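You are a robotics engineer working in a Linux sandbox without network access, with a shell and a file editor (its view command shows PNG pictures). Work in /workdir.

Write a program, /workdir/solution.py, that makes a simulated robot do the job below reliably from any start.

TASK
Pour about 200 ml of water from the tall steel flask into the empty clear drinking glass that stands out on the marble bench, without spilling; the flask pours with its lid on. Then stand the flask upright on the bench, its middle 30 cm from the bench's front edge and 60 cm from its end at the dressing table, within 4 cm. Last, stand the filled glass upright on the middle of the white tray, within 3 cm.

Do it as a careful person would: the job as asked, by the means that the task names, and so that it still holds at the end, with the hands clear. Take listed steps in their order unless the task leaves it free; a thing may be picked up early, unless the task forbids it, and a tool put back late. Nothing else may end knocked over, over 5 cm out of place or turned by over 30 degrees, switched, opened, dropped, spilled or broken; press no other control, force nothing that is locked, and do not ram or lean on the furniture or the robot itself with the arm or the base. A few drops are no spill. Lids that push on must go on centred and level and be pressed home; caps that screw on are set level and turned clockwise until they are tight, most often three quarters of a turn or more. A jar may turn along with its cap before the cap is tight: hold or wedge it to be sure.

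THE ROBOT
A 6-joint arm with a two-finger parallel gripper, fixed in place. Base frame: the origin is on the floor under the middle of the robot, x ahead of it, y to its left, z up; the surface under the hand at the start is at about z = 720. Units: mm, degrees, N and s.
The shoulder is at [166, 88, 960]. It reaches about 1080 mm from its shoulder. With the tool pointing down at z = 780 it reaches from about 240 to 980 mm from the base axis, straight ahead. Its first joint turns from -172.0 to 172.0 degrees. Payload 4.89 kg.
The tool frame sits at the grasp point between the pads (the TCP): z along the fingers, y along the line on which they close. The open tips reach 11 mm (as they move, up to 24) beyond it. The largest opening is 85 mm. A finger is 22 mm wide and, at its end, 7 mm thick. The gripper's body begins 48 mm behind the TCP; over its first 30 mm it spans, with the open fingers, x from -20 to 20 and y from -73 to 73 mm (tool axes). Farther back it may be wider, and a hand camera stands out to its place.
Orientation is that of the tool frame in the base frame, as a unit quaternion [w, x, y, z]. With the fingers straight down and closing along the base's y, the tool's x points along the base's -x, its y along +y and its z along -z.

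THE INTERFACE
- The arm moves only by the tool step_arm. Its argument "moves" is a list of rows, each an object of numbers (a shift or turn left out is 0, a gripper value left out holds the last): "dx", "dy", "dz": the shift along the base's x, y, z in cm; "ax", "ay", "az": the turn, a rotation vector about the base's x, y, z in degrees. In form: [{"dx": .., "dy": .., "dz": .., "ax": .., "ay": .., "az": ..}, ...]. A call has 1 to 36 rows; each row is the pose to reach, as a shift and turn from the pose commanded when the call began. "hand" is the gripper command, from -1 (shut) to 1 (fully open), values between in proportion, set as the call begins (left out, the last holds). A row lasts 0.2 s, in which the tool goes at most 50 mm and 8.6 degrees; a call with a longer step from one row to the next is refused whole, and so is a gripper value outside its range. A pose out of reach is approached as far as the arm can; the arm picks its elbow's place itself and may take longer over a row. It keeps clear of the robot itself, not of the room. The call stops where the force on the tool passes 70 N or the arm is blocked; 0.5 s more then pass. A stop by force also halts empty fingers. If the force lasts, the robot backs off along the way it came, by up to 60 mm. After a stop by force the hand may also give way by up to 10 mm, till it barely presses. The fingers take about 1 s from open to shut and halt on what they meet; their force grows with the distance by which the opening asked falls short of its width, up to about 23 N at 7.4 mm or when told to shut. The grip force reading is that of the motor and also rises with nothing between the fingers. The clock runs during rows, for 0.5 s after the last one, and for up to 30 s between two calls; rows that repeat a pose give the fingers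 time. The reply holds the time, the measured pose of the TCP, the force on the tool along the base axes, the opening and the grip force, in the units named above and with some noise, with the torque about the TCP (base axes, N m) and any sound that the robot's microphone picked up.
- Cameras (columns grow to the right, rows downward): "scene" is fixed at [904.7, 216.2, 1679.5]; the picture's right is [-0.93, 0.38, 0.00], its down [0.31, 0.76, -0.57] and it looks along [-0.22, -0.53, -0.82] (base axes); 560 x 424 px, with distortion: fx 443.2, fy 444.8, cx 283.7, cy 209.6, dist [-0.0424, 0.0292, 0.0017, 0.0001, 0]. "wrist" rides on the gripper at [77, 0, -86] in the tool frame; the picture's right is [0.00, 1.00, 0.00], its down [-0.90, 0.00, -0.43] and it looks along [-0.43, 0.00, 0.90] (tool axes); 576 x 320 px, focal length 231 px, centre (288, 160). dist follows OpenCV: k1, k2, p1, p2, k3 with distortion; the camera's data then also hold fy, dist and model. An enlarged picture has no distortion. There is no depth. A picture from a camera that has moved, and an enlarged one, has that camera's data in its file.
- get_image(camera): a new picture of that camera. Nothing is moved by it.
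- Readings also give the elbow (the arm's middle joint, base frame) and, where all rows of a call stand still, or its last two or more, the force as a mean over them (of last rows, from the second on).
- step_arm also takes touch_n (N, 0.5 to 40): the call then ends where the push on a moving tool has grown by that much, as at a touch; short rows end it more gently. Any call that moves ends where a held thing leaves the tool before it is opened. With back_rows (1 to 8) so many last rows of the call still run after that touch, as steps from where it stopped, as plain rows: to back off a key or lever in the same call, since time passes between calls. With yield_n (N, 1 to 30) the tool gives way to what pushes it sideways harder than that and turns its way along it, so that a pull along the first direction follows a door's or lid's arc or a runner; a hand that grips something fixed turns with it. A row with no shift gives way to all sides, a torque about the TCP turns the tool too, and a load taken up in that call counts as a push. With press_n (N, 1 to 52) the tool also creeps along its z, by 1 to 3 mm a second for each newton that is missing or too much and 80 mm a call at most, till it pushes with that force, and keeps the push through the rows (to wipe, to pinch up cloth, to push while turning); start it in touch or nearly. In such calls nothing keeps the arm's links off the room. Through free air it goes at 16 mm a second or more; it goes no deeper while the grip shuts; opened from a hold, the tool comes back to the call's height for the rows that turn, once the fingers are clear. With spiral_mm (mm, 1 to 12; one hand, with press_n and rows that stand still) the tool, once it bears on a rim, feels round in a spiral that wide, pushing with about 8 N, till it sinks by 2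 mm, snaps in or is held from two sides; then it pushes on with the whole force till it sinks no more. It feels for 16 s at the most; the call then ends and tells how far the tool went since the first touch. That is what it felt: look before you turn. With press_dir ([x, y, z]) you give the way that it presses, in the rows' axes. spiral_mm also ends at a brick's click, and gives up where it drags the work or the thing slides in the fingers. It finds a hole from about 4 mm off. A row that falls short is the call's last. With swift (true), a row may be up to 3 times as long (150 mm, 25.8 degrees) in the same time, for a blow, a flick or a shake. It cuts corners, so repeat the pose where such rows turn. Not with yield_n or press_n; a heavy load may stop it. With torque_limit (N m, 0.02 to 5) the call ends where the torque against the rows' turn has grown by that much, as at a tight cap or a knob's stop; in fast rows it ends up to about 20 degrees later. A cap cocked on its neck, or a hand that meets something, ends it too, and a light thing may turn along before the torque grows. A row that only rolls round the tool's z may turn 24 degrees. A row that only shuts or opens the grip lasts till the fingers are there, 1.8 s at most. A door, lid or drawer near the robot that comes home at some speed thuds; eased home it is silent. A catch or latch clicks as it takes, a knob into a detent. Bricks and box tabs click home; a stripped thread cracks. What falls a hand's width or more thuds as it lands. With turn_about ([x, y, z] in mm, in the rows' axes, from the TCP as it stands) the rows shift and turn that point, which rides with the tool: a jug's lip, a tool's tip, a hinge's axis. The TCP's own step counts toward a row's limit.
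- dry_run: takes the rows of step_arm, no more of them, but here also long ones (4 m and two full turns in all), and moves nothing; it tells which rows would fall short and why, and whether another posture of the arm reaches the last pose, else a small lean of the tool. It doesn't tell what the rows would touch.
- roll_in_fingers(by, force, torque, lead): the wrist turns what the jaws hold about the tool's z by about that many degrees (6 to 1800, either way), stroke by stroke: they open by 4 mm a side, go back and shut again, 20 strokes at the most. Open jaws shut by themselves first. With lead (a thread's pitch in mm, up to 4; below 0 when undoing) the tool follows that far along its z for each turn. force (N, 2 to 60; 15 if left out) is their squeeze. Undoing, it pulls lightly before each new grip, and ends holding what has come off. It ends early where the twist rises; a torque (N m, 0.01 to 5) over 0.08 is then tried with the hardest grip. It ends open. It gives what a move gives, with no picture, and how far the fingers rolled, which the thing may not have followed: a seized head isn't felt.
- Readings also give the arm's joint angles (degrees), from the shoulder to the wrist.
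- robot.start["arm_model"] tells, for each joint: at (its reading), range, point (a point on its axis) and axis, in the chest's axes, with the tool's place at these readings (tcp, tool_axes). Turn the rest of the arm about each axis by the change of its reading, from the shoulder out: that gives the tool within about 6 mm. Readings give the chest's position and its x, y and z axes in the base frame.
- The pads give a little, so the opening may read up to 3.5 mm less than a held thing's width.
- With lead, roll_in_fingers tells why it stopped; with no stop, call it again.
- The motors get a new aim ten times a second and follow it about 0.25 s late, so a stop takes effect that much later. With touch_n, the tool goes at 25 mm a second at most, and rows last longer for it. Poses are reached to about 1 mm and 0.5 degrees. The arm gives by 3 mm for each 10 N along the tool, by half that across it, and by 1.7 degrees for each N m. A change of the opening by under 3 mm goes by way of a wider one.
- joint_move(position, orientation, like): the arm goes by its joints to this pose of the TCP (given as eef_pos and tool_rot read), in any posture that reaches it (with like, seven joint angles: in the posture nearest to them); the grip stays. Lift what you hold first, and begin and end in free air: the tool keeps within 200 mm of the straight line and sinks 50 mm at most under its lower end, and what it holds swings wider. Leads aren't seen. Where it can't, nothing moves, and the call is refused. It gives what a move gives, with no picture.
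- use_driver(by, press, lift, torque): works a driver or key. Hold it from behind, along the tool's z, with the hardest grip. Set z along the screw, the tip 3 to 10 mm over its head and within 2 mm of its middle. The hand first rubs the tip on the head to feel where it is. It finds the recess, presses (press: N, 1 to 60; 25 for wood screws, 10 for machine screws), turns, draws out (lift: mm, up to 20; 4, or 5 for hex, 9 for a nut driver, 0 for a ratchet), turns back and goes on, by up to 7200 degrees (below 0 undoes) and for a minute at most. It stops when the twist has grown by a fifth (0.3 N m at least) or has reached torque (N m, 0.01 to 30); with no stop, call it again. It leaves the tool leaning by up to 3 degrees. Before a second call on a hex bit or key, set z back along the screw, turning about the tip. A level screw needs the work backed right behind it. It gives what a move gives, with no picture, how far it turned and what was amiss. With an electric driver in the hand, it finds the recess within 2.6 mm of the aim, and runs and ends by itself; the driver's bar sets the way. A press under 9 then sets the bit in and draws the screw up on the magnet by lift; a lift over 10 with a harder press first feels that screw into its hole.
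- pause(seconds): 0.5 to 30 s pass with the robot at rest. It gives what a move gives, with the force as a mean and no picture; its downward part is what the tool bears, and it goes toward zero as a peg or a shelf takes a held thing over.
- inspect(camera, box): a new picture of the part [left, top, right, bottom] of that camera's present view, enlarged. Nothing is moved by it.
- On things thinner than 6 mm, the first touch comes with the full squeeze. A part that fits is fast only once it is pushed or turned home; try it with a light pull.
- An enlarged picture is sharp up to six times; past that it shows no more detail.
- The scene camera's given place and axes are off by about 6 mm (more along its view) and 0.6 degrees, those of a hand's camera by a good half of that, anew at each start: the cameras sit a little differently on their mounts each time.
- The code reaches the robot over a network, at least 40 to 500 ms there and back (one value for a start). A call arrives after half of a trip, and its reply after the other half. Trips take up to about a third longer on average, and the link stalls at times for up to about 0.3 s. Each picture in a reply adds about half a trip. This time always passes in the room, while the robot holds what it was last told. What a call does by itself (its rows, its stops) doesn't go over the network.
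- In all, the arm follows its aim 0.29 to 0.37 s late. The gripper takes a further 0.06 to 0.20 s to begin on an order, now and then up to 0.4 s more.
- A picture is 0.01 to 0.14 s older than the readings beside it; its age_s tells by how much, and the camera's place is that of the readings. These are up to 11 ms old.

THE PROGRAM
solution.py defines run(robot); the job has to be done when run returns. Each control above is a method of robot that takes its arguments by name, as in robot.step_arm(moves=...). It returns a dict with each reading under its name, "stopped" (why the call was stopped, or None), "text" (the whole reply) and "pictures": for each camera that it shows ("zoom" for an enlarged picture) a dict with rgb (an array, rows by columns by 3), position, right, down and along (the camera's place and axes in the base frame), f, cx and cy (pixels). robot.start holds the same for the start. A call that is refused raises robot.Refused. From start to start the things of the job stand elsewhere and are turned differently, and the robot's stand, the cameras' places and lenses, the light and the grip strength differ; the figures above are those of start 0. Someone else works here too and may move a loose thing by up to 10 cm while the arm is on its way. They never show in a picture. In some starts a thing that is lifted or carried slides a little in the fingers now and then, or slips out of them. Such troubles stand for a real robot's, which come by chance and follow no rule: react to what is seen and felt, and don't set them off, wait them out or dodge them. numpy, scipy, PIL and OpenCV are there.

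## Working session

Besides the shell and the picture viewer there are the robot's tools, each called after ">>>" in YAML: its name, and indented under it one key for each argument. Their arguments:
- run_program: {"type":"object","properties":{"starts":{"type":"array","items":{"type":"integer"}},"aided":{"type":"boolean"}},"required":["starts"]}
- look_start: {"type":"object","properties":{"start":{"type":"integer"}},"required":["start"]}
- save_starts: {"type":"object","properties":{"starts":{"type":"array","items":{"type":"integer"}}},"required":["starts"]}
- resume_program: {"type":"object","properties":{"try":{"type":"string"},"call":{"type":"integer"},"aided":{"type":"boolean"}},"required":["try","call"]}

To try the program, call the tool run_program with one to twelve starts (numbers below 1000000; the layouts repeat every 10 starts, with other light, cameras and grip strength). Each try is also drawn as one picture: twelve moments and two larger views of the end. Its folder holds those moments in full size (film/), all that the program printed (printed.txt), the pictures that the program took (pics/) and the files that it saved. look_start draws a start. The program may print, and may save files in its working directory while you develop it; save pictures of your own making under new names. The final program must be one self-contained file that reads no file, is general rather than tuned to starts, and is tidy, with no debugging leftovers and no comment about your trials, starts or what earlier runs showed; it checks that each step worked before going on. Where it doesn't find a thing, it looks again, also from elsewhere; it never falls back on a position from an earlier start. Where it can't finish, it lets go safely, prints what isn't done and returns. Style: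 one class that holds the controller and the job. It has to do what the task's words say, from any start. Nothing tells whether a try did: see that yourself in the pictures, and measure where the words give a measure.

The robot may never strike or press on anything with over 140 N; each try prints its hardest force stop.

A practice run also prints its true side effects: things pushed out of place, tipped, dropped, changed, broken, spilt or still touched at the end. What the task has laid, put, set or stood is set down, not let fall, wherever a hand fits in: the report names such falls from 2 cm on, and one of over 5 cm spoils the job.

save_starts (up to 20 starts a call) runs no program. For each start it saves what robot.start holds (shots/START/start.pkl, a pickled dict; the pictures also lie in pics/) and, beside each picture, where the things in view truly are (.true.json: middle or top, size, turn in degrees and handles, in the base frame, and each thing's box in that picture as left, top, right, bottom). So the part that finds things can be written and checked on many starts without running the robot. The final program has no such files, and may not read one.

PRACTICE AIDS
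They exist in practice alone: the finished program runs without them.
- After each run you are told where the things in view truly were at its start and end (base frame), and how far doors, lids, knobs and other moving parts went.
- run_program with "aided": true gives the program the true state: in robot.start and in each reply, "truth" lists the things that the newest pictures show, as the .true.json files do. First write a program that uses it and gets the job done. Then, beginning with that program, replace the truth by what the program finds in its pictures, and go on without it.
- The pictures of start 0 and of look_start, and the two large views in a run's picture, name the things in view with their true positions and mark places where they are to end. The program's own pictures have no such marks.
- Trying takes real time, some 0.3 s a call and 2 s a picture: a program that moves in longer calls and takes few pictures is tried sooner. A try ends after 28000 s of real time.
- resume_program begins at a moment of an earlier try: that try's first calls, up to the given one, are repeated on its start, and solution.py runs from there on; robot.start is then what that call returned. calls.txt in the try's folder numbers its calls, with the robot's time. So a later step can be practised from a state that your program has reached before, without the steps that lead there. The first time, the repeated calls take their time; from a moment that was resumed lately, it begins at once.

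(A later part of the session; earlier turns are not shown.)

```bash
cd /workdir/runs; for s in 25 26; do echo == $s; grep -n -A40 'plan_stand' 018_start$s/printed.txt | cut -c1-200 | head -60; done
```

```text
== 25
139:<< plan_stand (45.0, array([ 517., -290.,  180.]))
140-#113 t321 step_arm 3  p [357.8, -144.6, 1148.7] F [0.0, 0.8, -15.2] M [-0.69, 0.76, -0.01] w 75.5 q5 95 q6 -88  
141-#114 t325 step_arm 17  p [438.8, -283.2, 1146.8] F [-0.2, -0.8, -15.6] M [0.13, 0.97, 0.01] w 75.5 q5 66 q6 -89  
142-#115 t328 step_arm 10  p [438.1, -281.3, 961.0] F [0.3, 0.5, -15.8] M [0.14, 0.96, 0.01] w 75.5 q5 66 q6 -89  
143->> set_down ()
144-#116 t330 pause  {'seconds': 1.0} p [438.1, -281.3, 961.2] F [-0.02, -0.02, -15.84] M [0.15, 0.93, -0.01] w 75.5 q5 66 q6 -89  
145-#117 t334 step_arm 27 {'touch_n': np.float64(9.504)} p [435.9, -281.3, 942.4] F [-1.5, 0.6, -4.3] M [0.09, 0.35, 0.02] w 75.5 q5 66 q6 -89 STOP stopped in row 19: the force on the tool changed by 
146-#118 t336 pause  {'seconds': 1.0} p [436.9, -281.1, 942.4] F [-3.21, 1.33, -3.87] M [0.15, 0.52, 0.05] w 75.5 q5 66 q6 -89  
147-#119 t338 step_arm 7 {'hand': 0.2941176470588236} p [436.8, -282.5, 942.7] F [-2.95, -0.1, -1.02] M [0.0, 0.09, -0.08] w 55.5 q5 66 q6 -90  
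148-#120 t340 pause  {'seconds': 1.0} p [436.8, -282.6, 942.7] F [-3.07, -0.33, -0.96] M [-0.03, 0.12, -0.01] w 55.5 q5 66 q6 -90  
149-#121 t341 step_arm 1  p [435.5, -282.3, 942.8] F [-2.0, -0.8, -0.6] M [0.07, 0.05, -0.1] w 55.4 q5 66 q6 -90  
150-#122 t343 pause  {'seconds': 1.0} p [435.2, -282.4, 943.0] F [-2.98, -0.61, -1.56] M [-0.01, 0.1, -0.05] w 54.9 q5 66 q6 -90  
151-#123 t344 step_arm 1  p [433.2, -282.2, 942.5] F [-3.2, -0.6, -1.9] M [-0.02, 0.09, -0.06] w 55.4 q5 66 q6 -90  
152-#124 t345 pause  {'seconds': 1.0} p [433.1, -282.2, 942.6] F [-2.82, -1.06, -1.76] M [-0.01, 0.12, -0.08] w 55.4 q5 66 q6 -90  
153-#125 t346 step_arm 1  p [431.3, -282.2, 942.6] F [-3.1, -1.6, -1.7] M [0.01, 0.09, -0.07] w 55.4 q5 66 q6 -90  
154-#126 t348 pause  {'seconds': 1.0} p [431.3, -282.1, 942.7] F [-2.67, -0.87, -1.55] M [0.02, 0.11, -0.04] w 55.4 q5 66 q6 -90  
155-#127 t349 step_arm 1  p [429.6, -282.0, 942.8] F [-1.7, -1.1, -1.6] M [-0.02, 0.13, -0.08] w 55.4 q5 67 q6 -90  
156-#128 t351 pause  {'seconds': 1.0} p [429.6, -282.0, 942.9] F [-2.87, -0.85, -1.61] M [0.02, 0.12, -0.05] w 55.4 q5 67 q6 -90  
157-#129 t352 step_arm 1  p [427.2, -282.0, 942.8] F [-2.8, -0.3, -1.8] M [0.03, 0.11, -0.05] w 55.4 q5 67 q6 -90  
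158-#130 t354 pause  {'seconds': 1.0} p [427.1, -282.0, 942.9] F [-3.06, -0.86, -1.77] M [-0.01, 0.09, -0.09] w 55.4 q5 67 q6 -90  
159-#131 t355 step_arm 1  p [425.3, -282.0, 943.1] F [-2.4, -1.1, -2.2] M [0.04, 0.12, -0.04] w 55.4 q5 67 q6 -90  
160-#132 t356 pause  {'seconds': 1.0} p [425.2, -281.9, 943.1] F [-3.18, -0.72, -2.08] M [0.01, 0.1, -0.06] w 55.4 q5 67 q6 -90  
161-#133 t357 step_arm 1  p [423.3, -282.0, 943.4] F [-3.4, -0.1, -1.6] M [0.03, 0.14, -0.08] w 55.4 q5 67 q6 -90  
162-#134 t359 pause  {'seconds': 1.0} p [423.2, -281.9, 943.5] F [-3.11, -0.88, -2.02] M [-0.01, 0.14, -0.03] w 55.4 q5 67 q6 -90  
163-#135 t360 step_arm 1  p [421.7, -282.1, 942.7] F [-1.6, -0.8, -1.1] M [0.0, -0.01, -0.07] w 54.8 q5 67 q6 -90  
164-#136 t362 pause  {'seconds': 1.0} p [421.7, -282.2, 942.7] F [-1.39, -0.55, -0.56] M [0.05, 0.03, -0.03] w 54.8 q5 67 q6 -90  
165-#137 t363 step_arm 1  p [419.8, -281.9, 942.3] F [-1.3, -0.9, -0.9] M [0.06, 0.0, 0.04] w 54.8 q5 68 q6 -90  
166-#138 t364 pause  {'seconds': 1.0} p [419.8, -281.9, 942.4] F [-0.14, -0.27, -0.03] M [0.04, 0.0, -0.01] w 54.8 q5 68 q6 -90  
167-#139 t365 step_arm 1  p [417.9, -281.9, 942.0] F [0.9, -0.3, -0.3] M [0.0, -0.01, -0.01] w 54.8 q5 68 q6 -90  
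168-#140 t367 pause  {'seconds': 1.0} p [417.9, -281.9, 942.0] F [0.67, -0.31, -0.58] M [0.01, -0.01, -0.01] w 54.8 q5 68 q6 -90  
169-#141 t375 step_arm 34 {'touch_n': 1.5} p [417.8, -381.5, 942.0] F [0.4, -0.4, -0.2] M [-0.01, -0.01, -0.03] w 54.8 q5 71 q6 -90  
170-<< set_down None
171-      look flask: flask [ 494.3 -289.5  178. ] tilt 0 glass [478.0, -28.0, 786.0] 0
172->> search ('flask',)
173-#144 t377 step_arm 6  p [416.7, -381.2, 1151.2] F [0.5, -0.8, -1.3] M [0.02, -0.02, -0.01] w 54.8 q5 71 q6 -90  
174-#145 t381 step_arm 14  p [404.7, -445.4, 1189.8] F [-0.3, -0.1, -0.6] M [0.02, 0.0, 0.03] w 54.8 q5 52 q6 0  
175-#146 t384 step_arm 9  p [404.3, -445.9, 1190.2] F [-0.2, 0.3, -0.5] M [0.02, -0.05, 0.03] w 54.8 q5 56 q6 19  
176-      look flask: flask [ 494.3 -289.5  178. ] tilt 0 glass [478.0, -28.0, 786.0] 0
177-#149 t386 step_arm 4  p [404.5, -446.4, 1190.5] F [-0.6, -0.2, -0.1] M [0.02, -0.03, 0.0] w 54.8 q5 52 q6 0  
178-#150 t390 step_arm 17  p [386.6, -170.5, 1187.4] F [0.3, 0.7, 0.2] M [-0.01, 0.0, -0.04] w 54.8 q5 -27 q6 -0  
179-SHORT of [ 356.4 -173.8 1190.   -40.     0.     0. ] model [[-92.4 -58.6  -0.  132.5 -16.1 -37.6   0. ]] real [-99.2, -59.9, 0.0, 132.8, -17.6, -27.1, -0.2] t: 390.3
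== 26
158:<< plan_stand (45.0, array([ 548.4, -382.8,  240. ]))
159-#130 t355 step_arm 3  p [648.8, -284.7, 1146.9] F [0.9, 0.5, -17.6] M [-1.02, 0.04, -0.02] w 76.1 q5 -46 q6 88  
160-#131 t358 step_arm 11  p [515.6, -453.3, 1147.4] F [1.1, 0.4, -16.1] M [-0.93, 0.34, -0.01] w 76.1 q5 -47 q6 88  
161-#132 t360 step_arm 10  p [515.8, -453.0, 961.4] F [0.3, 0.5, -16.8] M [-0.9, 0.38, -0.02] w 76.1 q5 -47 q6 88  
162->> set_down ()
163-#133 t362 pause  {'seconds': 1.0} p [516.0, -453.1, 961.5] F [-0.09, -0.02, -15.75] M [-0.9, 0.38, 0.02] w 76.1 q5 -47 q6 88  
164-#134 t367 step_arm 27 {'touch_n': np.float64(9.45)} p [515.4, -458.8, 941.3] F [-0.7, -1.1, -4.2] M [0.06, 0.01, -0.03] w 76.1 q5 -46 q6 89 STOP stopped in row 20: the force on the tool changed by
165-#135 t368 pause  {'seconds': 1.0} p [515.2, -458.9, 941.2] F [0.04, -1.61, -1.95] M [0.09, 0.06, -0.07] w 76.1 q5 -47 q6 89  
166-#136 t371 step_arm 7 {'hand': 0.2941176470588236} p [515.2, -458.4, 941.8] F [-1.52, -2.45, -1.18] M [-0.13, 0.07, 0.09] w 55.0 q5 -46 q6 89  
167-#137 t373 pause  {'seconds': 1.0} p [515.2, -458.3, 941.8] F [-2.2, -2.48, -1.34] M [-0.13, 0.06, 0.08] w 55.0 q5 -46 q6 89  
168-#138 t374 step_arm 1  p [514.2, -460.2, 941.5] F [-2.0, -2.7, -1.2] M [-0.13, 0.03, 0.03] w 55.0 q5 -46 q6 89  
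169-#139 t376 pause  {'seconds': 1.0} p [514.1, -460.3, 941.5] F [-1.93, -2.44, -1.21] M [-0.09, 0.07, 0.07] w 55.0 q5 -46 q6 89  
170-#140 t377 step_arm 1  p [512.6, -461.7, 941.6] F [-1.9, -2.6, -0.9] M [-0.07, 0.04, 0.05] w 55.0 q5 -46 q6 89  
171-#141 t378 pause  {'seconds': 1.0} p [512.5, -461.8, 941.5] F [-2.05, -2.65, -1.46] M [-0.09, 0.05, 0.08] w 55.0 q5 -46 q6 89  
172-#142 t379 step_arm 1  p [511.5, -463.2, 941.3] F [-2.0, -2.7, -1.3] M [-0.13, 0.07, 0.04] w 55.0 q5 -46 q6 88  
173-#143 t381 pause  {'seconds': 1.0} p [511.5, -463.2, 941.2] F [-2.03, -2.79, -1.24] M [-0.13, 0.06, 0.05] w 55.0 q5 -46 q6 88  
174-#144 t382 step_arm 1  p [510.3, -465.1, 942.1] F [-1.8, -2.3, -1.0] M [-0.12, 0.0, 0.07] w 55.0 q5 -46 q6 89  
175-#145 t384 pause  {'seconds': 1.0} p [509.9, -465.5, 941.9] F [-2.22, -2.65, -1.13] M [-0.11, -0.01, 0.08] w 55.0 q5 -46 q6 89  
176-#146 t385 step_arm 1  p [509.1, -466.4, 941.6] F [-1.5, -1.9, 0.0] M [-0.02, -0.07, 0.04] w 54.7 q5 -45 q6 89  
177-#147 t386 pause  {'seconds': 1.0} p [509.0, -466.2, 941.6] F [-1.66, -2.73, -0.61] M [0.01, -0.07, 0.07] w 54.7 q5 -45 q6 89  
178-#148 t387 step_arm 1  p [508.6, -467.9, 941.2] F [-1.6, -1.8, -1.7] M [0.02, -0.09, 0.08] w 54.7 q5 -45 q6 89  
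179-#149 t389 pause  {'seconds': 1.0} p [508.6, -468.0, 941.1] F [-1.86, -1.9, -1.45] M [0.03, -0.08, 0.05] w 54.7 q5 -45 q6 89  
180-#150 t390 step_arm 1  p [507.5, -469.3, 940.9] F [-1.8, -1.6, -1.2] M [0.03, -0.08, 0.09] w 54.7 q5 -45 q6 89  
181-#151 t392 pause  {'seconds': 1.0} p [507.6, -469.4, 940.9] F [-2.03, -1.26, -1.38] M [0.05, -0.07, 0.04] w 54.7 q5 -45 q6 89  
182-#152 t393 step_arm 1  p [507.0, -471.0, 941.9] F [-0.3, 0.2, -0.6] M [-0.02, 0.0, 0.01] w 54.7 q5 -45 q6 89  
183-#153 t394 pause  {'seconds': 1.0} p [507.0, -471.0, 941.8] F [0.11, -0.02, -0.17] M [-0.02, -0.03, 0.02] w 54.7 q5 -45 q6 89  
184-#154 t395 step_arm 1  p [505.6, -472.8, 942.1] F [0.2, -0.8, 0.2] M [0.03, 0.0, 0.01] w 54.7 q5 -45 q6 89  
185-#155 t397 pause  {'seconds': 1.0} p [505.6, -472.9, 942.1] F [-0.02, 0.02, -0.11] M [0.03, 0.03, 0.0] w 54.7 q5 -45 q6 89  
186-#156 t405 step_arm 34 {'touch_n': 1.5} p [419.4, -423.6, 940.9] F [0.1, -0.1, 1.2] M [0.03, -0.01, 0.04] w 55.3 q5 -32 q6 89  
187-<< set_down None
188-      look flask: flask [ 536.9 -402.4 -117. ] tilt 0 glass [660.0, -117.0, 786.0] 0
189->> search ('flask',)
190-#159 t407 step_arm 6  p [419.2, -424.0, 1151.9] F [0.5, 0.6, -0.2] M [0.01, 0.04, 0.01] w 54.9 q5 -32 q6 88  
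191-#160 t411 step_arm 13  p [397.7, -288.1, 1191.0] F [0.1, -0.5, 0.1] M [0.04, 0.02, 0.02] w 55.1 q5 -48 q6 -1  
192-#161 t414 step_arm 9  p [397.9, -288.6, 1189.9] F [0.1, -0.9, 0.4] M [-0.01, 0.0, -0.01] w 54.8 q5 -58 q6 -19  
193-      look flask: flask [ 536.9 -402.4 -117. ] tilt 0 glass [660.0, -117.0, 786.0] 0
194-#164 t416 step_arm 4  p [398.1, -289.7, 1189.8] F [1.1, 0.3, 0.3] M [0.0, 0.01, 0.02] w 55.2 q5 -48 q6 -1  
195-#165 t418 step_arm 9  p [459.5, -412.4, 1190.9] F [0.3, 1.0, -0.1] M [-0.01, -0.03, 0.0] w 55.2 q5 -1 q6 -16  
196-SHORT of [ 367.8 -463.9 1190.    20.     0.     0. ] model [[-95.7  20.7  -0.   79.3   9.9  25.7   0. ]] real [-86.8, 9.9, 0.0, 93.3, -1.7, -1.2, -15.7] t: 417.8
197-eef_pos: [459.5, -412.4, 1190.9]
198-tool_rot: [-0.008, 0.709, 0.017, 0.705]
```

```bash
cd /workdir/runs; for s in 20 21 22 23 24 27 28 29; do echo == $s; grep  -A34 '<< plan_stand' 018_start$s/printed.txt | cut -c1-150 | awk '/still_there/{print; exit} {print}' ; done
```

```text
== 20
<< plan_stand (45.0, array([ 548.4, -382.8,  240. ]))
#105 t302 step_arm 3  p [696.7, -287.0, 1147.3] F [-0.3, 0.3, -16.1] M [-1.15, 0.18, -0.05] w 75.3 q5 -66 q6 88  
#106 t305 step_arm 13  p [516.0, -455.4, 1145.7] F [0.1, -0.5, -16.0] M [-1.13, 0.39, 0.01] w 75.3 q5 -47 q6 89  
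#107 t308 step_arm 10  p [515.8, -455.1, 962.0] F [-0.4, 0.6, -16.1] M [-1.09, 0.4, 0.0] w 75.3 q5 -48 q6 88  
>> set_down ()
#108 t310 pause  {'seconds': 1.0} p [515.8, -455.0, 962.1] F [-0.24, 0.0, -15.85] M [-1.07, 0.38, -0.02] w 75.3 q5 -48 q6 88  
#109 t315 step_arm 27 {'touch_n': np.float64(9.51)} p [514.9, -458.9, 933.1] F [-0.3, -1.6, -3.0] M [0.14, 0.04, 0.06] w 75.3 q5 -47 q6 90 STOP stoppe
#110 t317 pause  {'seconds': 1.0} p [514.8, -459.0, 933.1] F [-0.8, -2.24, -1.91] M [0.08, 0.03, -0.01] w 75.3 q5 -47 q6 90  
#111 t320 step_arm 7 {'hand': 0.2941176470588236} p [515.0, -458.1, 933.3] F [-0.1, -0.15, -0.04] M [-0.04, -0.02, -0.03] w 54.6 q5 -47 q6 90  
#112 t321 pause  {'seconds': 1.0} p [515.0, -458.1, 933.3] F [0.01, 0.03, 0.1] M [-0.01, 0.01, -0.02] w 54.6 q5 -47 q6 90  
#113 t329 step_arm 34 {'touch_n': 1.5} p [427.7, -409.0, 933.1] F [0.4, -0.7, 0.0] M [0.02, 0.02, 0.01] w 54.6 q5 -35 q6 90  
<< set_down None
      look flask: flask [ 542.5 -385.1 -115. ] tilt 0 glass [739.0, -122.0, 786.0] 0
<< still_there True
== 21
<< plan_stand (45.0, array([ 514.3, -499.3,  140. ]))
#106 t294 step_arm 3  p [544.2, -211.9, 1146.4] F [-0.5, 0.9, -16.2] M [-0.39, 1.12, 0.02] w 74.8 q5 75 q6 -88  
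#107 t300 step_arm 24  p [457.6, -442.9, 1147.4] F [-0.3, 0.3, -16.7] M [0.94, 0.75, -0.02] w 74.8 q5 41 q6 -88  
#108 t303 step_arm 10  p [458.7, -442.7, 959.7] F [-0.6, -0.1, -16.5] M [0.91, 0.76, 0.01] w 74.8 q5 41 q6 -88  
>> set_down ()
#109 t304 pause  {'seconds': 1.0} p [458.7, -442.8, 960.6] F [0.03, -0.25, -15.69] M [0.93, 0.74, 0.0] w 74.8 q5 41 q6 -88  
#110 t310 step_arm 27 {'touch_n': np.float64(9.414)} p [458.8, -440.8, 932.4] F [-1.7, 1.4, -2.5] M [0.02, 0.02, -0.02] w 74.8 q5 41 q6 -89 STOP stopp
#111 t312 pause  {'seconds': 1.0} p [458.8, -441.3, 932.5] F [-2.26, 3.05, -2.47] M [0.21, 0.27, -0.03] w 74.8 q5 41 q6 -89  
#112 t314 step_arm 7 {'hand': 0.2941176470588236} p [458.9, -442.2, 931.9] F [-0.36, 0.59, -0.09] M [-0.01, -0.01, -0.01] w 55.5 q5 40 q6 -90  
#113 t316 pause  {'seconds': 1.0} p [458.9, -442.2, 931.9] F [0.0, 0.07, -0.2] M [0.02, 0.0, -0.01] w 55.5 q5 40 q6 -90  
#114 t323 step_arm 34 {'touch_n': 1.5} p [395.1, -518.9, 931.9] F [-0.1, -0.2, 1.2] M [-0.04, -0.02, 0.02] w 55.5 q5 46 q6 -90  
<< set_down None
      look flask: flask [ 510.8 -503.8  135. ] tilt 0 glass [698.0, -145.0, 786.0] 0
<< still_there True
== 22
<< plan_stand (45.0, array([ 479.3, -393.3,  140. ]))
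#115 t359 step_arm 3  p [490.9, -221.9, 1148.6] F [-0.8, 0.2, -16.3] M [-0.53, 0.84, 0.01] w 76.2 q5 86 q6 -88  
#116 t366 step_arm 27  p [424.4, -336.2, 1147.6] F [-0.5, -1.0, -14.9] M [0.75, 0.69, -0.02] w 76.2 q5 42 q6 -89  
#117 t369 step_arm 10  p [425.9, -335.9, 962.7] F [-0.1, 0.4, -15.5] M [0.72, 0.7, 0.0] w 76.2 q5 42 q6 -89  
>> set_down ()
#118 t370 pause  {'seconds': 1.0} p [426.0, -335.8, 962.8] F [0.01, 0.03, -15.64] M [0.72, 0.68, -0.02] w 76.2 q5 42 q6 -89  
#119 t375 step_arm 27 {'touch_n': np.float64(9.384)} p [423.5, -335.4, 942.3] F [-1.3, 2.0, -3.7] M [0.16, 0.41, -0.05] w 76.2 q5 42 q6 -89 STOP stopp
#120 t377 pause  {'seconds': 1.0} p [423.7, -336.5, 941.9] F [-1.83, 2.56, -3.84] M [0.29, 0.46, -0.01] w 76.2 q5 42 q6 -89  
#121 t380 step_arm 7 {'hand': 0.2941176470588236} p [423.4, -336.9, 942.3] F [-2.49, 1.62, -1.19] M [0.04, 0.09, -0.08] w 55.5 q5 42 q6 -90  
#122 t382 pause  {'seconds': 1.0} p [423.4, -336.9, 942.3] F [-2.77, 1.43, -1.28] M [0.06, 0.09, -0.04] w 55.5 q5 42 q6 -90  
#123 t383 step_arm 1  p [422.2, -335.6, 942.0] F [-3.0, 2.3, -0.4] M [0.07, 0.09, -0.1] w 55.1 q5 42 q6 -90  
#124 t385 pause  {'seconds': 1.0} p [422.1, -335.6, 941.9] F [-3.35, 1.99, 0.29] M [0.04, 0.09, -0.08] w 55.1 q5 42 q6 -90  
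#125 t386 step_arm 1  p [420.9, -334.3, 941.8] F [-3.7, 1.4, -0.8] M [0.09, 0.1, -0.05] w 55.6 q5 42 q6 -90  
#126 t388 pause  {'seconds': 1.0} p [420.9, -334.3, 941.8] F [-2.76, 1.7, -1.41] M [0.08, 0.09, -0.07] w 55.6 q5 42 q6 -90  
#127 t390 step_arm 1  p [419.3, -332.6, 942.4] F [-2.5, 1.1, -1.6] M [0.07, 0.11, -0.07] w 55.6 q5 42 q6 -90  
#128 t391 pause  {'seconds': 1.0} p [419.3, -332.5, 942.4] F [-2.88, 1.67, -1.43] M [0.11, 0.09, -0.04] w 55.6 q5 42 q6 -90  
#129 t393 step_arm 1  p [418.4, -331.5, 942.4] F [-2.5, 1.7, -2.6] M [0.08, 0.08, -0.02] w 55.6 q5 42 q6 -90  
#130 t395 pause  {'seconds': 1.0} p [418.3, -331.3, 942.8] F [-2.88, 1.47, -1.78] M [0.09, 0.09, -0.03] w 55.6 q5 42 q6 -90  
#131 t396 step_arm 1  p [416.9, -329.6, 942.8] F [-3.5, 0.3, -1.5] M [0.1, 0.08, -0.03] w 55.6 q5 42 q6 -90  
#132 t398 pause  {'seconds': 1.0} p [416.9, -329.5, 942.9] F [-2.59, 1.19, -1.89] M [0.07, 0.1, -0.03] w 55.6 q5 42 q6 -90  
#133 t399 step_arm 1  p [415.0, -328.1, 942.5] F [-2.6, 0.9, -1.7] M [0.11, 0.12, -0.05] w 55.6 q5 43 q6 -90  
#134 t401 pause  {'seconds': 1.0} p [414.7, -328.0, 942.5] F [-2.6, 1.89, -1.99] M [0.06, 0.09, -0.02] w 55.6 q5 43 q6 -90  
#135 t402 step_arm 1  p [413.5, -327.5, 942.5] F [-2.4, 0.6, -1.4] M [-0.01, -0.04, -0.04] w 55.4 q5 43 q6 -90  
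#136 t404 pause  {'seconds': 1.0} p [413.4, -327.4, 942.5] F [-0.85, -1.89, 0.27] M [-0.04, 0.0, -0.03] w 55.4 q5 43 q6 -90  
#137 t405 step_arm 1  p [412.6, -325.8, 942.3] F [-0.2, -0.3, -0.8] M [0.04, 0.03, 0.01] w 54.8 q5 43 q6 -90  
#138 t407 pause  {'seconds': 1.0} p [412.6, -325.8, 942.3] F [-0.05, -0.82, -0.89] M [0.02, -0.03, 0.01] w 54.8 q5 43 q6 -90  
#139 t409 step_arm 34 {'touch_n': 1.5} p [411.9, -325.9, 942.2] F [-0.4, 0.1, -0.2] M [-0.02, -0.01, -0.01] w 55.3 q5 43 q6 -90 STOP stopped in row 2:
#140 t410 pause  {'seconds': 1.0} p [411.9, -325.9, 942.2] F [0.0, 0.21, -0.31] M [-0.02, -0.01, -0.01] w 55.3 q5 43 q6 -90  
#141 t418 step_arm 34 {'touch_n': 1.5} p [347.9, -403.9, 942.1] F [0.4, 0.9, -0.2] M [-0.01, 0.06, 0.02] w 55.3 q5 50 q6 -90  
<< set_down None
      look flask: flask [ 464.4 -379.2  138. ] tilt 0 glass [629.0, -124.0, 786.0] 0
>> search ('flask',)
#144 t422 step_arm 6  p [347.0, -400.5, 1150.2] F [0.5, 0.3, 0.6] M [0.0, 0.01, 0.02] w 55.3 q5 50 q6 -90  
#145 t426 step_arm 13  p [327.0, -495.1, 1190.0] F [0.5, -1.4, 0.0] M [0.01, -0.07, -0.02] w 55.3 q5 44 q6 -0  
#146 t428 step_arm 9  p [327.4, -494.7, 1190.2] F [0.7, -0.3, 0.0] M [-0.03, 0.0, 0.0] w 55.3 q5 48 q6 24  
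== 23
<< plan_stand (45.0, array([ 548.4, -453.8,  240. ]))
#91 t265 step_arm 3  p [651.9, -457.8, 1147.0] F [0.2, 0.5, -16.0] M [-1.1, 0.0, -0.02] w 75.7 q5 -36 q6 88  
#92 t267 step_arm 8  p [516.2, -526.5, 1147.0] F [0.2, -0.2, -16.1] M [-0.99, 0.38, -0.01] w 75.7 q5 -44 q6 89  
#93 t270 step_arm 10  p [516.8, -527.2, 961.5] F [0.2, 0.4, -15.7] M [-0.95, 0.41, -0.01] w 75.7 q5 -44 q6 89  
>> set_down ()
#94 t272 pause  {'seconds': 1.0} p [516.7, -527.2, 961.8] F [0.08, -0.04, -15.68] M [-0.98, 0.39, -0.01] w 75.7 q5 -44 q6 89  
#95 t277 step_arm 27 {'touch_n': np.float64(9.408)} p [514.8, -530.5, 939.1] F [-0.2, -1.8, -3.3] M [0.14, 0.05, -0.04] w 76.0 q5 -44 q6 90 STOP stopp
#96 t278 pause  {'seconds': 1.0} p [514.7, -530.6, 939.0] F [-0.15, -2.01, -1.62] M [0.13, 0.03, -0.02] w 75.6 q5 -44 q6 90  
#97 t281 step_arm 7 {'hand': 0.2941176470588236} p [514.4, -530.7, 939.0] F [-1.92, -2.68, -1.56] M [-0.07, 0.04, 0.06] w 56.3 q5 -44 q6 89  
#98 t283 pause  {'seconds': 1.0} p [514.4, -530.7, 939.0] F [-2.29, -2.71, -1.4] M [-0.1, 0.06, 0.06] w 56.3 q5 -44 q6 89  
#99 t284 step_arm 1  p [513.6, -532.5, 939.0] F [-1.7, -3.1, -1.7] M [-0.13, 0.04, 0.07] w 56.3 q5 -44 q6 89  
#100 t285 pause  {'seconds': 1.0} p [513.6, -532.5, 938.9] F [-1.93, -2.62, -1.18] M [-0.11, 0.05, 0.08] w 56.3 q5 -44 q6 89  
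#101 t286 step_arm 1  p [512.3, -534.5, 939.1] F [-1.7, -2.2, -1.5] M [0.06, 0.0, 0.05] w 55.6 q5 -44 q6 90  
#102 t288 pause  {'seconds': 1.0} p [512.3, -534.6, 939.0] F [-1.87, -2.3, -1.11] M [0.04, -0.05, 0.04] w 55.6 q5 -44 q6 90  
#103 t289 step_arm 1  p [511.4, -536.1, 939.0] F [-1.1, -2.9, -1.8] M [0.05, -0.05, 0.03] w 55.6 q5 -44 q6 90  
#104 t290 pause  {'seconds': 1.0} p [511.4, -536.2, 939.0] F [-1.77, -2.16, -1.59] M [0.04, -0.04, 0.04] w 55.6 q5 -44 q6 90  
#105 t291 step_arm 1  p [511.2, -536.6, 939.0] F [-0.8, -0.3, -0.7] M [0.02, -0.02, 0.01] w 55.6 q5 -44 q6 90  
#106 t293 pause  {'seconds': 1.0} p [511.3, -536.8, 938.9] F [0.14, -0.26, -0.04] M [-0.01, -0.02, -0.02] w 55.6 q5 -44 q6 90  
#107 t294 step_arm 1  p [509.9, -538.6, 939.8] F [-0.5, -0.5, 0.3] M [0.05, 0.0, 0.03] w 55.6 q5 -44 q6 90  
#108 t296 pause  {'seconds': 1.0} p [509.9, -538.6, 939.8] F [0.0, -0.23, -0.14] M [-0.02, 0.01, -0.01] w 55.6 q5 -44 q6 90  
#109 t303 step_arm 34 {'touch_n': 1.5} p [423.2, -488.2, 939.5] F [0.0, 0.1, 0.0] M [-0.03, 0.04, -0.05] w 55.6 q5 -33 q6 90  
<< set_down None
      look flask: flask [ 539.9 -469.4 -117. ] tilt 0 glass [660.0, -290.0, 786.0] 0
<< still_there True
== 24
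<< plan_stand (45.0, array([ 608.8, -383.1,  280. ]))
#91 t277 step_arm 3  p [379.8, -236.7, 1147.6] F [0.0, 0.3, -15.0] M [-0.68, 1.0, -0.04] w 75.3 q5 -123 q6 88  
#92 t284 step_arm 27  p [630.3, -459.2, 1146.6] F [0.0, 0.0, -15.1] M [-1.09, -0.47, 0.01] w 75.3 q5 -10 q6 89  
#93 t286 step_arm 10  p [629.8, -459.4, 962.9] F [-0.2, -0.1, -15.7] M [-1.08, -0.39, -0.03] w 75.3 q5 -10 q6 90  
>> set_down ()
#94 t288 pause  {'seconds': 1.0} p [629.9, -459.5, 963.0] F [0.1, 0.06, -15.79] M [-1.09, -0.44, 0.03] w 75.3 q5 -10 q6 90  
#95 t294 step_arm 27 {'touch_n': np.float64(9.473999999999998)} p [631.4, -462.7, 933.8] F [1.2, -3.3, -3.8] M [-0.36, -0.11, 0.07] w 75.3 q5 -10 q6 8
#96 t296 pause  {'seconds': 1.0} p [631.3, -461.3, 934.5] F [0.6, -4.03, -2.72] M [-0.43, -0.27, -0.01] w 75.3 q5 -11 q6 89  
#97 t299 step_arm 7 {'hand': 0.2941176470588236} p [630.7, -459.9, 934.0] F [-1.35, -1.98, -1.38] M [-0.06, 0.04, 0.06] w 56.0 q5 -10 q6 90  
#98 t300 pause  {'seconds': 1.0} p [630.7, -459.8, 934.0] F [-1.65, -2.05, -1.53] M [-0.09, 0.02, 0.08] w 56.0 q5 -10 q6 90  
#99 t301 step_arm 1  p [630.8, -461.8, 933.9] F [0.8, 0.0, 0.0] M [-0.02, -0.01, 0.02] w 55.6 q5 -10 q6 91  
#100 t303 pause  {'seconds': 1.0} p [630.7, -461.9, 933.9] F [0.01, -0.04, 0.02] M [0.0, -0.02, -0.01] w 55.6 q5 -10 q6 91  
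#101 t304 step_arm 1  p [631.8, -463.7, 934.1] F [-0.5, -0.1, 0.8] M [-0.01, -0.02, 0.03] w 55.6 q5 -10 q6 91  
#102 t306 pause  {'seconds': 1.0} p [631.8, -463.7, 934.0] F [0.27, -0.08, -0.21] M [0.01, -0.02, 0.0] w 55.6 q5 -10 q6 91  
#103 t314 step_arm 34 {'touch_n': 1.5} p [533.0, -480.8, 933.4] F [0.9, -0.5, -0.8] M [0.02, 0.03, 0.0] w 55.6 q5 -0 q6 94  
<< set_down None
      look flask: flask [ 604.5 -390.4  -73. ] tilt 0 glass [530.0, -164.0, 786.0] 0
<< still_there True
== 27
<< plan_stand (45.0, array([ 567., -240.,  180.]))
#95 t304 step_arm 3  p [549.0, 171.3, 1146.7] F [0.3, 0.6, -15.7] M [0.95, -0.31, 0.02] w 76.1 q5 -117 q6 -88  
#96 t311 step_arm 34  p [488.3, -231.9, 1149.4] F [0.1, 0.3, -15.9] M [0.16, 1.0, 0.02] w 76.1 q5 60 q6 -89  
#97 t314 step_arm 10  p [487.9, -230.7, 960.8] F [0.8, 1.4, -16.2] M [0.09, 0.99, 0.02] w 76.1 q5 60 q6 -89  
>> set_down ()
#98 t316 pause  {'seconds': 1.0} p [487.9, -230.8, 961.0] F [-0.06, -0.11, -16.0] M [0.11, 0.99, 0.02] w 76.1 q5 60 q6 -89  
#99 t321 step_arm 27 {'touch_n': np.float64(9.6)} p [486.8, -231.8, 940.0] F [-1.0, 1.0, -1.1] M [0.01, 0.02, 0.09] w 76.1 q5 60 q6 -89 STOP stopped i
#100 t323 pause  {'seconds': 1.0} p [487.6, -232.2, 940.5] F [-3.63, 0.51, -1.27] M [-0.2, 0.26, -0.05] w 76.1 q5 60 q6 -89  
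#101 t326 step_arm 7 {'hand': 0.2941176470588236} p [487.5, -232.6, 940.5] F [-3.29, -0.45, -1.1] M [0.05, 0.14, -0.07] w 55.7 q5 60 q6 -90  
#102 t328 pause  {'seconds': 1.0} p [487.5, -232.6, 940.5] F [-3.23, -0.62, -1.3] M [0.0, 0.13, -0.05] w 55.7 q5 60 q6 -90  
#103 t329 step_arm 1  p [486.6, -232.1, 939.7] F [-2.6, -0.9, 0.1] M [-0.04, 0.13, -0.12] w 55.3 q5 60 q6 -90  
#104 t331 pause  {'seconds': 1.0} p [486.6, -232.0, 939.7] F [-3.71, -1.34, -0.22] M [-0.01, 0.09, -0.07] w 55.3 q5 60 q6 -90  
#105 t332 step_arm 1  p [483.9, -232.5, 939.8] F [-3.2, 0.4, -1.2] M [0.0, 0.09, -0.06] w 55.5 q5 60 q6 -90  
#106 t334 pause  {'seconds': 1.0} p [483.9, -232.6, 939.8] F [-3.17, -0.14, -1.39] M [0.01, 0.1, -0.04] w 55.5 q5 60 q6 -90  
#107 t335 step_arm 1  p [482.6, -231.8, 939.8] F [-3.0, 0.7, -1.2] M [0.02, 0.11, -0.1] w 55.5 q5 60 q6 -90  
#108 t337 pause  {'seconds': 1.0} p [482.5, -231.8, 939.9] F [-3.25, -0.38, -1.51] M [0.03, 0.14, -0.11] w 55.5 q5 60 q6 -90  
#109 t338 step_arm 1  p [480.9, -232.2, 939.0] F [-4.3, -0.2, -1.5] M [-0.03, 0.12, -0.11] w 55.5 q5 60 q6 -90  
#110 t340 pause  {'seconds': 1.0} p [480.9, -232.2, 939.0] F [-3.66, -0.56, -0.96] M [-0.01, 0.1, -0.07] w 55.5 q5 60 q6 -90  
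#111 t341 step_arm 1  p [478.2, -231.6, 939.1] F [-4.4, -1.6, -1.8] M [0.0, 0.12, -0.08] w 55.5 q5 61 q6 -90  
#112 t343 pause  {'seconds': 1.0} p [478.2, -231.5, 939.1] F [-3.31, -0.66, -1.57] M [0.02, 0.11, -0.08] w 55.5 q5 61 q6 -90  
#113 t344 step_arm 1  p [476.6, -232.2, 939.5] F [-0.5, 0.5, -0.1] M [-0.01, 0.02, -0.02] w 55.3 q5 61 q6 -90  
#114 t346 pause  {'seconds': 1.0} p [476.7, -232.2, 939.5] F [0.2, -0.09, -0.13] M [-0.01, 0.01, -0.01] w 55.3 q5 61 q6 -90  
#115 t347 step_arm 1  p [474.3, -232.6, 940.4] F [0.5, -0.8, -0.1] M [-0.02, 0.0, -0.04] w 55.3 q5 61 q6 -90  
#116 t349 pause  {'seconds': 1.0} p [474.4, -232.5, 940.4] F [-0.06, 0.01, -0.03] M [0.04, -0.02, -0.01] w 55.3 q5 61 q6 -90  
#117 t357 step_arm 34 {'touch_n': 1.5} p [473.6, -332.2, 939.5] F [0.3, 0.4, 0.1] M [0.0, -0.02, -0.02] w 55.3 q5 65 q6 -90  
<< set_down None
      look flask: flask [ 549.3 -239.5  178. ] tilt 0 glass [507.0, 8.0, 786.0] 0
<< still_there True
== 28
<< plan_stand (45.0, array([ 514.3, -490.3,  220. ]))
#79 t224 step_arm 3  p [536.9, -324.6, 1147.7] F [0.6, -0.6, -15.5] M [-0.75, 0.82, -0.04] w 75.6 q5 -111 q6 88  
#80 t227 step_arm 12  p [459.8, -547.0, 1146.7] F [0.8, -0.8, -15.9] M [-0.86, 0.67, 0.0] w 75.6 q5 -66 q6 88  
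#81 t230 step_arm 10  p [458.5, -546.0, 961.2] F [-0.7, 0.5, -16.2] M [-0.83, 0.72, 0.02] w 75.6 q5 -66 q6 88  
>> set_down ()
#82 t231 pause  {'seconds': 1.0} p [458.8, -546.3, 961.4] F [0.03, -0.06, -16.01] M [-0.81, 0.68, 0.01] w 75.6 q5 -66 q6 88  
#83 t237 step_arm 27 {'touch_n': np.float64(9.606)} p [458.2, -548.8, 937.8] F [-1.7, -1.6, -3.3] M [-0.01, 0.23, 0.11] w 75.6 q5 -66 q6 89 STOP stopp
#84 t238 pause  {'seconds': 1.0} p [458.6, -547.4, 937.7] F [-2.8, -1.97, -3.74] M [-0.26, 0.36, 0.1] w 75.6 q5 -66 q6 89  
#85 t241 step_arm 7 {'hand': 0.2941176470588236} p [458.4, -546.9, 938.2] F [-2.89, -1.37, -1.96] M [-0.11, 0.1, 0.1] w 55.6 q5 -65 q6 90  
#86 t242 pause  {'seconds': 1.0} p [458.5, -547.0, 938.2] F [-2.72, -1.71, -1.67] M [-0.12, 0.1, 0.06] w 55.6 q5 -65 q6 90  
#87 t243 step_arm 1  p [457.0, -548.0, 938.1] F [-3.1, -1.5, -1.7] M [-0.08, 0.04, 0.07] w 55.6 q5 -65 q6 90  
#88 t244 pause  {'seconds': 1.0} p [457.0, -547.9, 938.1] F [-2.66, -2.02, -1.4] M [-0.1, 0.09, 0.07] w 55.6 q5 -65 q6 90  
#89 t245 step_arm 1  p [455.4, -549.9, 937.8] F [-3.1, -1.3, -1.8] M [0.02, -0.04, 0.07] w 55.3 q5 -65 q6 90  
#90 t247 pause  {'seconds': 1.0} p [455.5, -550.0, 937.8] F [-2.57, -1.18, -1.45] M [0.02, -0.07, 0.09] w 55.3 q5 -65 q6 90  
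#91 t248 step_arm 1  p [454.4, -550.4, 937.8] F [-0.1, 0.7, -0.2] M [-0.01, -0.01, -0.03] w 55.3 q5 -65 q6 90  
#92 t249 pause  {'seconds': 1.0} p [454.3, -550.4, 937.5] F [0.06, -0.11, 0.02] M [-0.03, -0.02, -0.01] w 55.3 q5 -65 q6 90  
#93 t250 step_arm 1  p [452.7, -551.7, 937.4] F [0.7, 0.7, -0.3] M [0.03, 0.0, -0.03] w 55.3 q5 -64 q6 90  
#94 t252 pause  {'seconds': 1.0} p [452.6, -551.8, 937.5] F [-0.08, 0.15, 0.02] M [-0.01, 0.03, 0.02] w 55.3 q5 -64 q6 90  
#95 t259 step_arm 34 {'touch_n': 1.5} p [388.7, -474.7, 937.8] F [0.0, -1.2, -0.7] M [0.01, -0.03, -0.01] w 55.3 q5 -57 q6 90  
<< set_down None
      look flask: flask [ 503.6 -494.  -134. ] tilt 0 glass [671.0, -227.0, 786.0] 0
<< still_there True
== 29
<< plan_stand (45.0, array([784.8,  84.9, 180. ]))
#91 t269 step_arm 3  p [447.7, 231.9, 1148.8] F [0.3, -0.6, -16.0] M [0.33, 0.99, 0.02] w 75.3 q5 14 q6 -89  
#92 t273 step_arm 15  p [705.2, 92.7, 1146.1] F [-0.3, -0.6, -15.8] M [0.16, 0.98, 0.03] w 75.3 q5 25 q6 -89  
#93 t276 step_arm 10  p [706.4, 90.4, 961.1] F [0.0, 0.2, -16.1] M [0.18, 0.99, -0.01] w 75.3 q5 25 q6 -89  
>> set_down ()
#94 t277 pause  {'seconds': 1.0} p [706.4, 90.4, 961.3] F [-0.06, 0.07, -15.71] M [0.17, 1.0, 0.02] w 75.3 q5 25 q6 -89  
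#95 t282 step_arm 27 {'touch_n': np.float64(9.426)} p [704.5, 93.1, 943.0] F [-3.5, 1.1, -4.2] M [0.18, 0.47, 0.04] w 75.3 q5 25 q6 -89 STOP stopped i
#96 t283 pause  {'seconds': 1.0} p [704.4, 93.1, 942.8] F [-4.04, 1.55, -3.2] M [0.1, 0.65, 0.04] w 75.3 q5 25 q6 -89  
#97 t286 step_arm 7 {'hand': 0.2941176470588236} p [704.9, 92.5, 943.4] F [-3.37, -0.48, 0.04] M [-0.03, 0.11, -0.07] w 55.1 q5 24 q6 -90  
#98 t288 pause  {'seconds': 1.0} p [704.9, 92.5, 943.4] F [-3.69, -0.91, 0.18] M [0.0, 0.08, -0.07] w 55.1 q5 24 q6 -90  
#99 t289 step_arm 1  p [703.3, 92.2, 942.8] F [-3.0, 0.5, -1.0] M [0.0, 0.06, -0.05] w 55.1 q5 25 q6 -90  
#100 t290 pause  {'seconds': 1.0} p [703.3, 92.1, 942.8] F [-3.23, -0.22, -1.14] M [0.0, 0.15, -0.03] w 55.1 q5 25 q6 -90  
#101 t292 step_arm 1  p [701.7, 92.2, 942.5] F [-3.1, -1.2, -2.9] M [-0.03, 0.07, -0.08] w 55.5 q5 25 q6 -90  
#102 t293 pause  {'seconds': 1.0} p [701.5, 92.3, 942.6] F [-3.15, -0.86, -1.6] M [-0.03, 0.1, -0.05] w 55.5 q5 25 q6 -90  
#103 t294 step_arm 1  p [699.8, 92.1, 942.1] F [-2.7, -0.2, -1.6] M [0.0, 0.11, -0.07] w 55.5 q5 25 q6 -90  
#104 t296 pause  {'seconds': 1.0} p [699.6, 92.0, 942.2] F [-3.17, -0.49, -1.33] M [0.0, 0.11, -0.08] w 55.5 q5 25 q6 -90  
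#105 t297 step_arm 1  p [697.7, 92.3, 942.1] F [-4.0, -1.8, -2.4] M [-0.01, 0.14, -0.04] w 55.5 q5 25 q6 -90  
#106 t298 pause  {'seconds': 1.0} p [697.6, 92.4, 942.2] F [-3.1, -0.6, -1.48] M [-0.01, 0.12, -0.11] w 55.5 q5 25 q6 -90  
#107 t300 step_arm 1  p [696.0, 91.9, 942.2] F [-2.6, -0.4, -1.5] M [0.04, 0.08, -0.08] w 55.5 q5 25 q6 -90  
#108 t301 pause  {'seconds': 1.0} p [696.0, 91.7, 942.2] F [-3.52, 0.04, -1.61] M [0.0, 0.13, -0.05] w 55.5 q5 25 q6 -90  
#109 t302 step_arm 1  p [693.6, 92.2, 942.4] F [-3.5, -0.4, -1.6] M [-0.02, 0.13, -0.05] w 55.5 q5 25 q6 -90  
#110 t304 pause  {'seconds': 1.0} p [693.5, 92.3, 942.5] F [-2.86, -1.07, -1.66] M [0.0, 0.09, -0.04] w 55.5 q5 25 q6 -90  
#111 t305 step_arm 1  p [691.6, 92.6, 943.0] F [-3.0, -1.1, -1.6] M [0.02, 0.11, -0.06] w 55.5 q5 25 q6 -90  
#112 t307 pause  {'seconds': 1.0} p [691.4, 92.7, 943.1] F [-3.04, -0.96, -1.94] M [0.02, 0.13, -0.07] w 55.5 q5 25 q6 -90  
#113 t308 step_arm 1  p [689.7, 92.4, 942.7] F [-2.8, -1.0, -1.4] M [0.02, 0.11, -0.04] w 55.5 q5 25 q6 -90  
#114 t309 pause  {'seconds': 1.0} p [689.7, 92.5, 942.9] F [-3.1, -0.57, -1.85] M [0.04, 0.1, -0.05] w 55.5 q5 25 q6 -90  
#115 t310 step_arm 1  p [688.6, 92.2, 942.6] F [0.1, -2.0, -1.2] M [-0.01, 0.01, -0.01] w 55.3 q5 25 q6 -90  
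#116 t312 pause  {'seconds': 1.0} p [688.2, 92.2, 942.5] F [0.99, -1.67, 0.0] M [-0.04, -0.02, 0.01] w 55.3 q5 25 q6 -90  
#117 t313 step_arm 1  p [688.9, 92.3, 942.7] F [-3.9, -0.8, 0.2] M [-0.08, 0.02, -0.09] w 55.3 q5 25 q6 -90  
#118 t315 pause  {'seconds': 1.0} p [688.9, 92.5, 942.7] F [-3.84, -1.18, 0.28] M [-0.07, -0.04, -0.06] w 55.3 q5 25 q6 -90  
#119 t316 step_arm 1  p [688.1, 92.6, 942.0] F [0.1, -0.7, 0.2] M [-0.04, -0.03, 0.05] w 55.3 q5 25 q6 -90  
#120 t317 pause  {'seconds': 1.0} p [687.9, 92.7, 942.1] F [0.73, -1.25, -0.12] M [-0.05, 0.03, 0.02] w 55.3 q5 25 q6 -90  
#121 t318 step_arm 1  p [688.9, 92.8, 942.2] F [-4.0, -1.1, 0.1] M [-0.06, 0.01, -0.09] w 55.3 q5 25 q6 -90  
#122 t320 pause  {'seconds': 1.0} p [688.9, 92.9, 942.2] F [-3.55, -1.1, 0.04] M [-0.04, 0.0, -0.06] w 55.3 q5 25 q6 -90  
#123 t321 step_arm 1  p [688.4, 92.9, 942.2] F [1.7, -1.7, -0.3] M [-0.09, -0.03, 0.01] w 55.3 q5 25 q6 -90  
```

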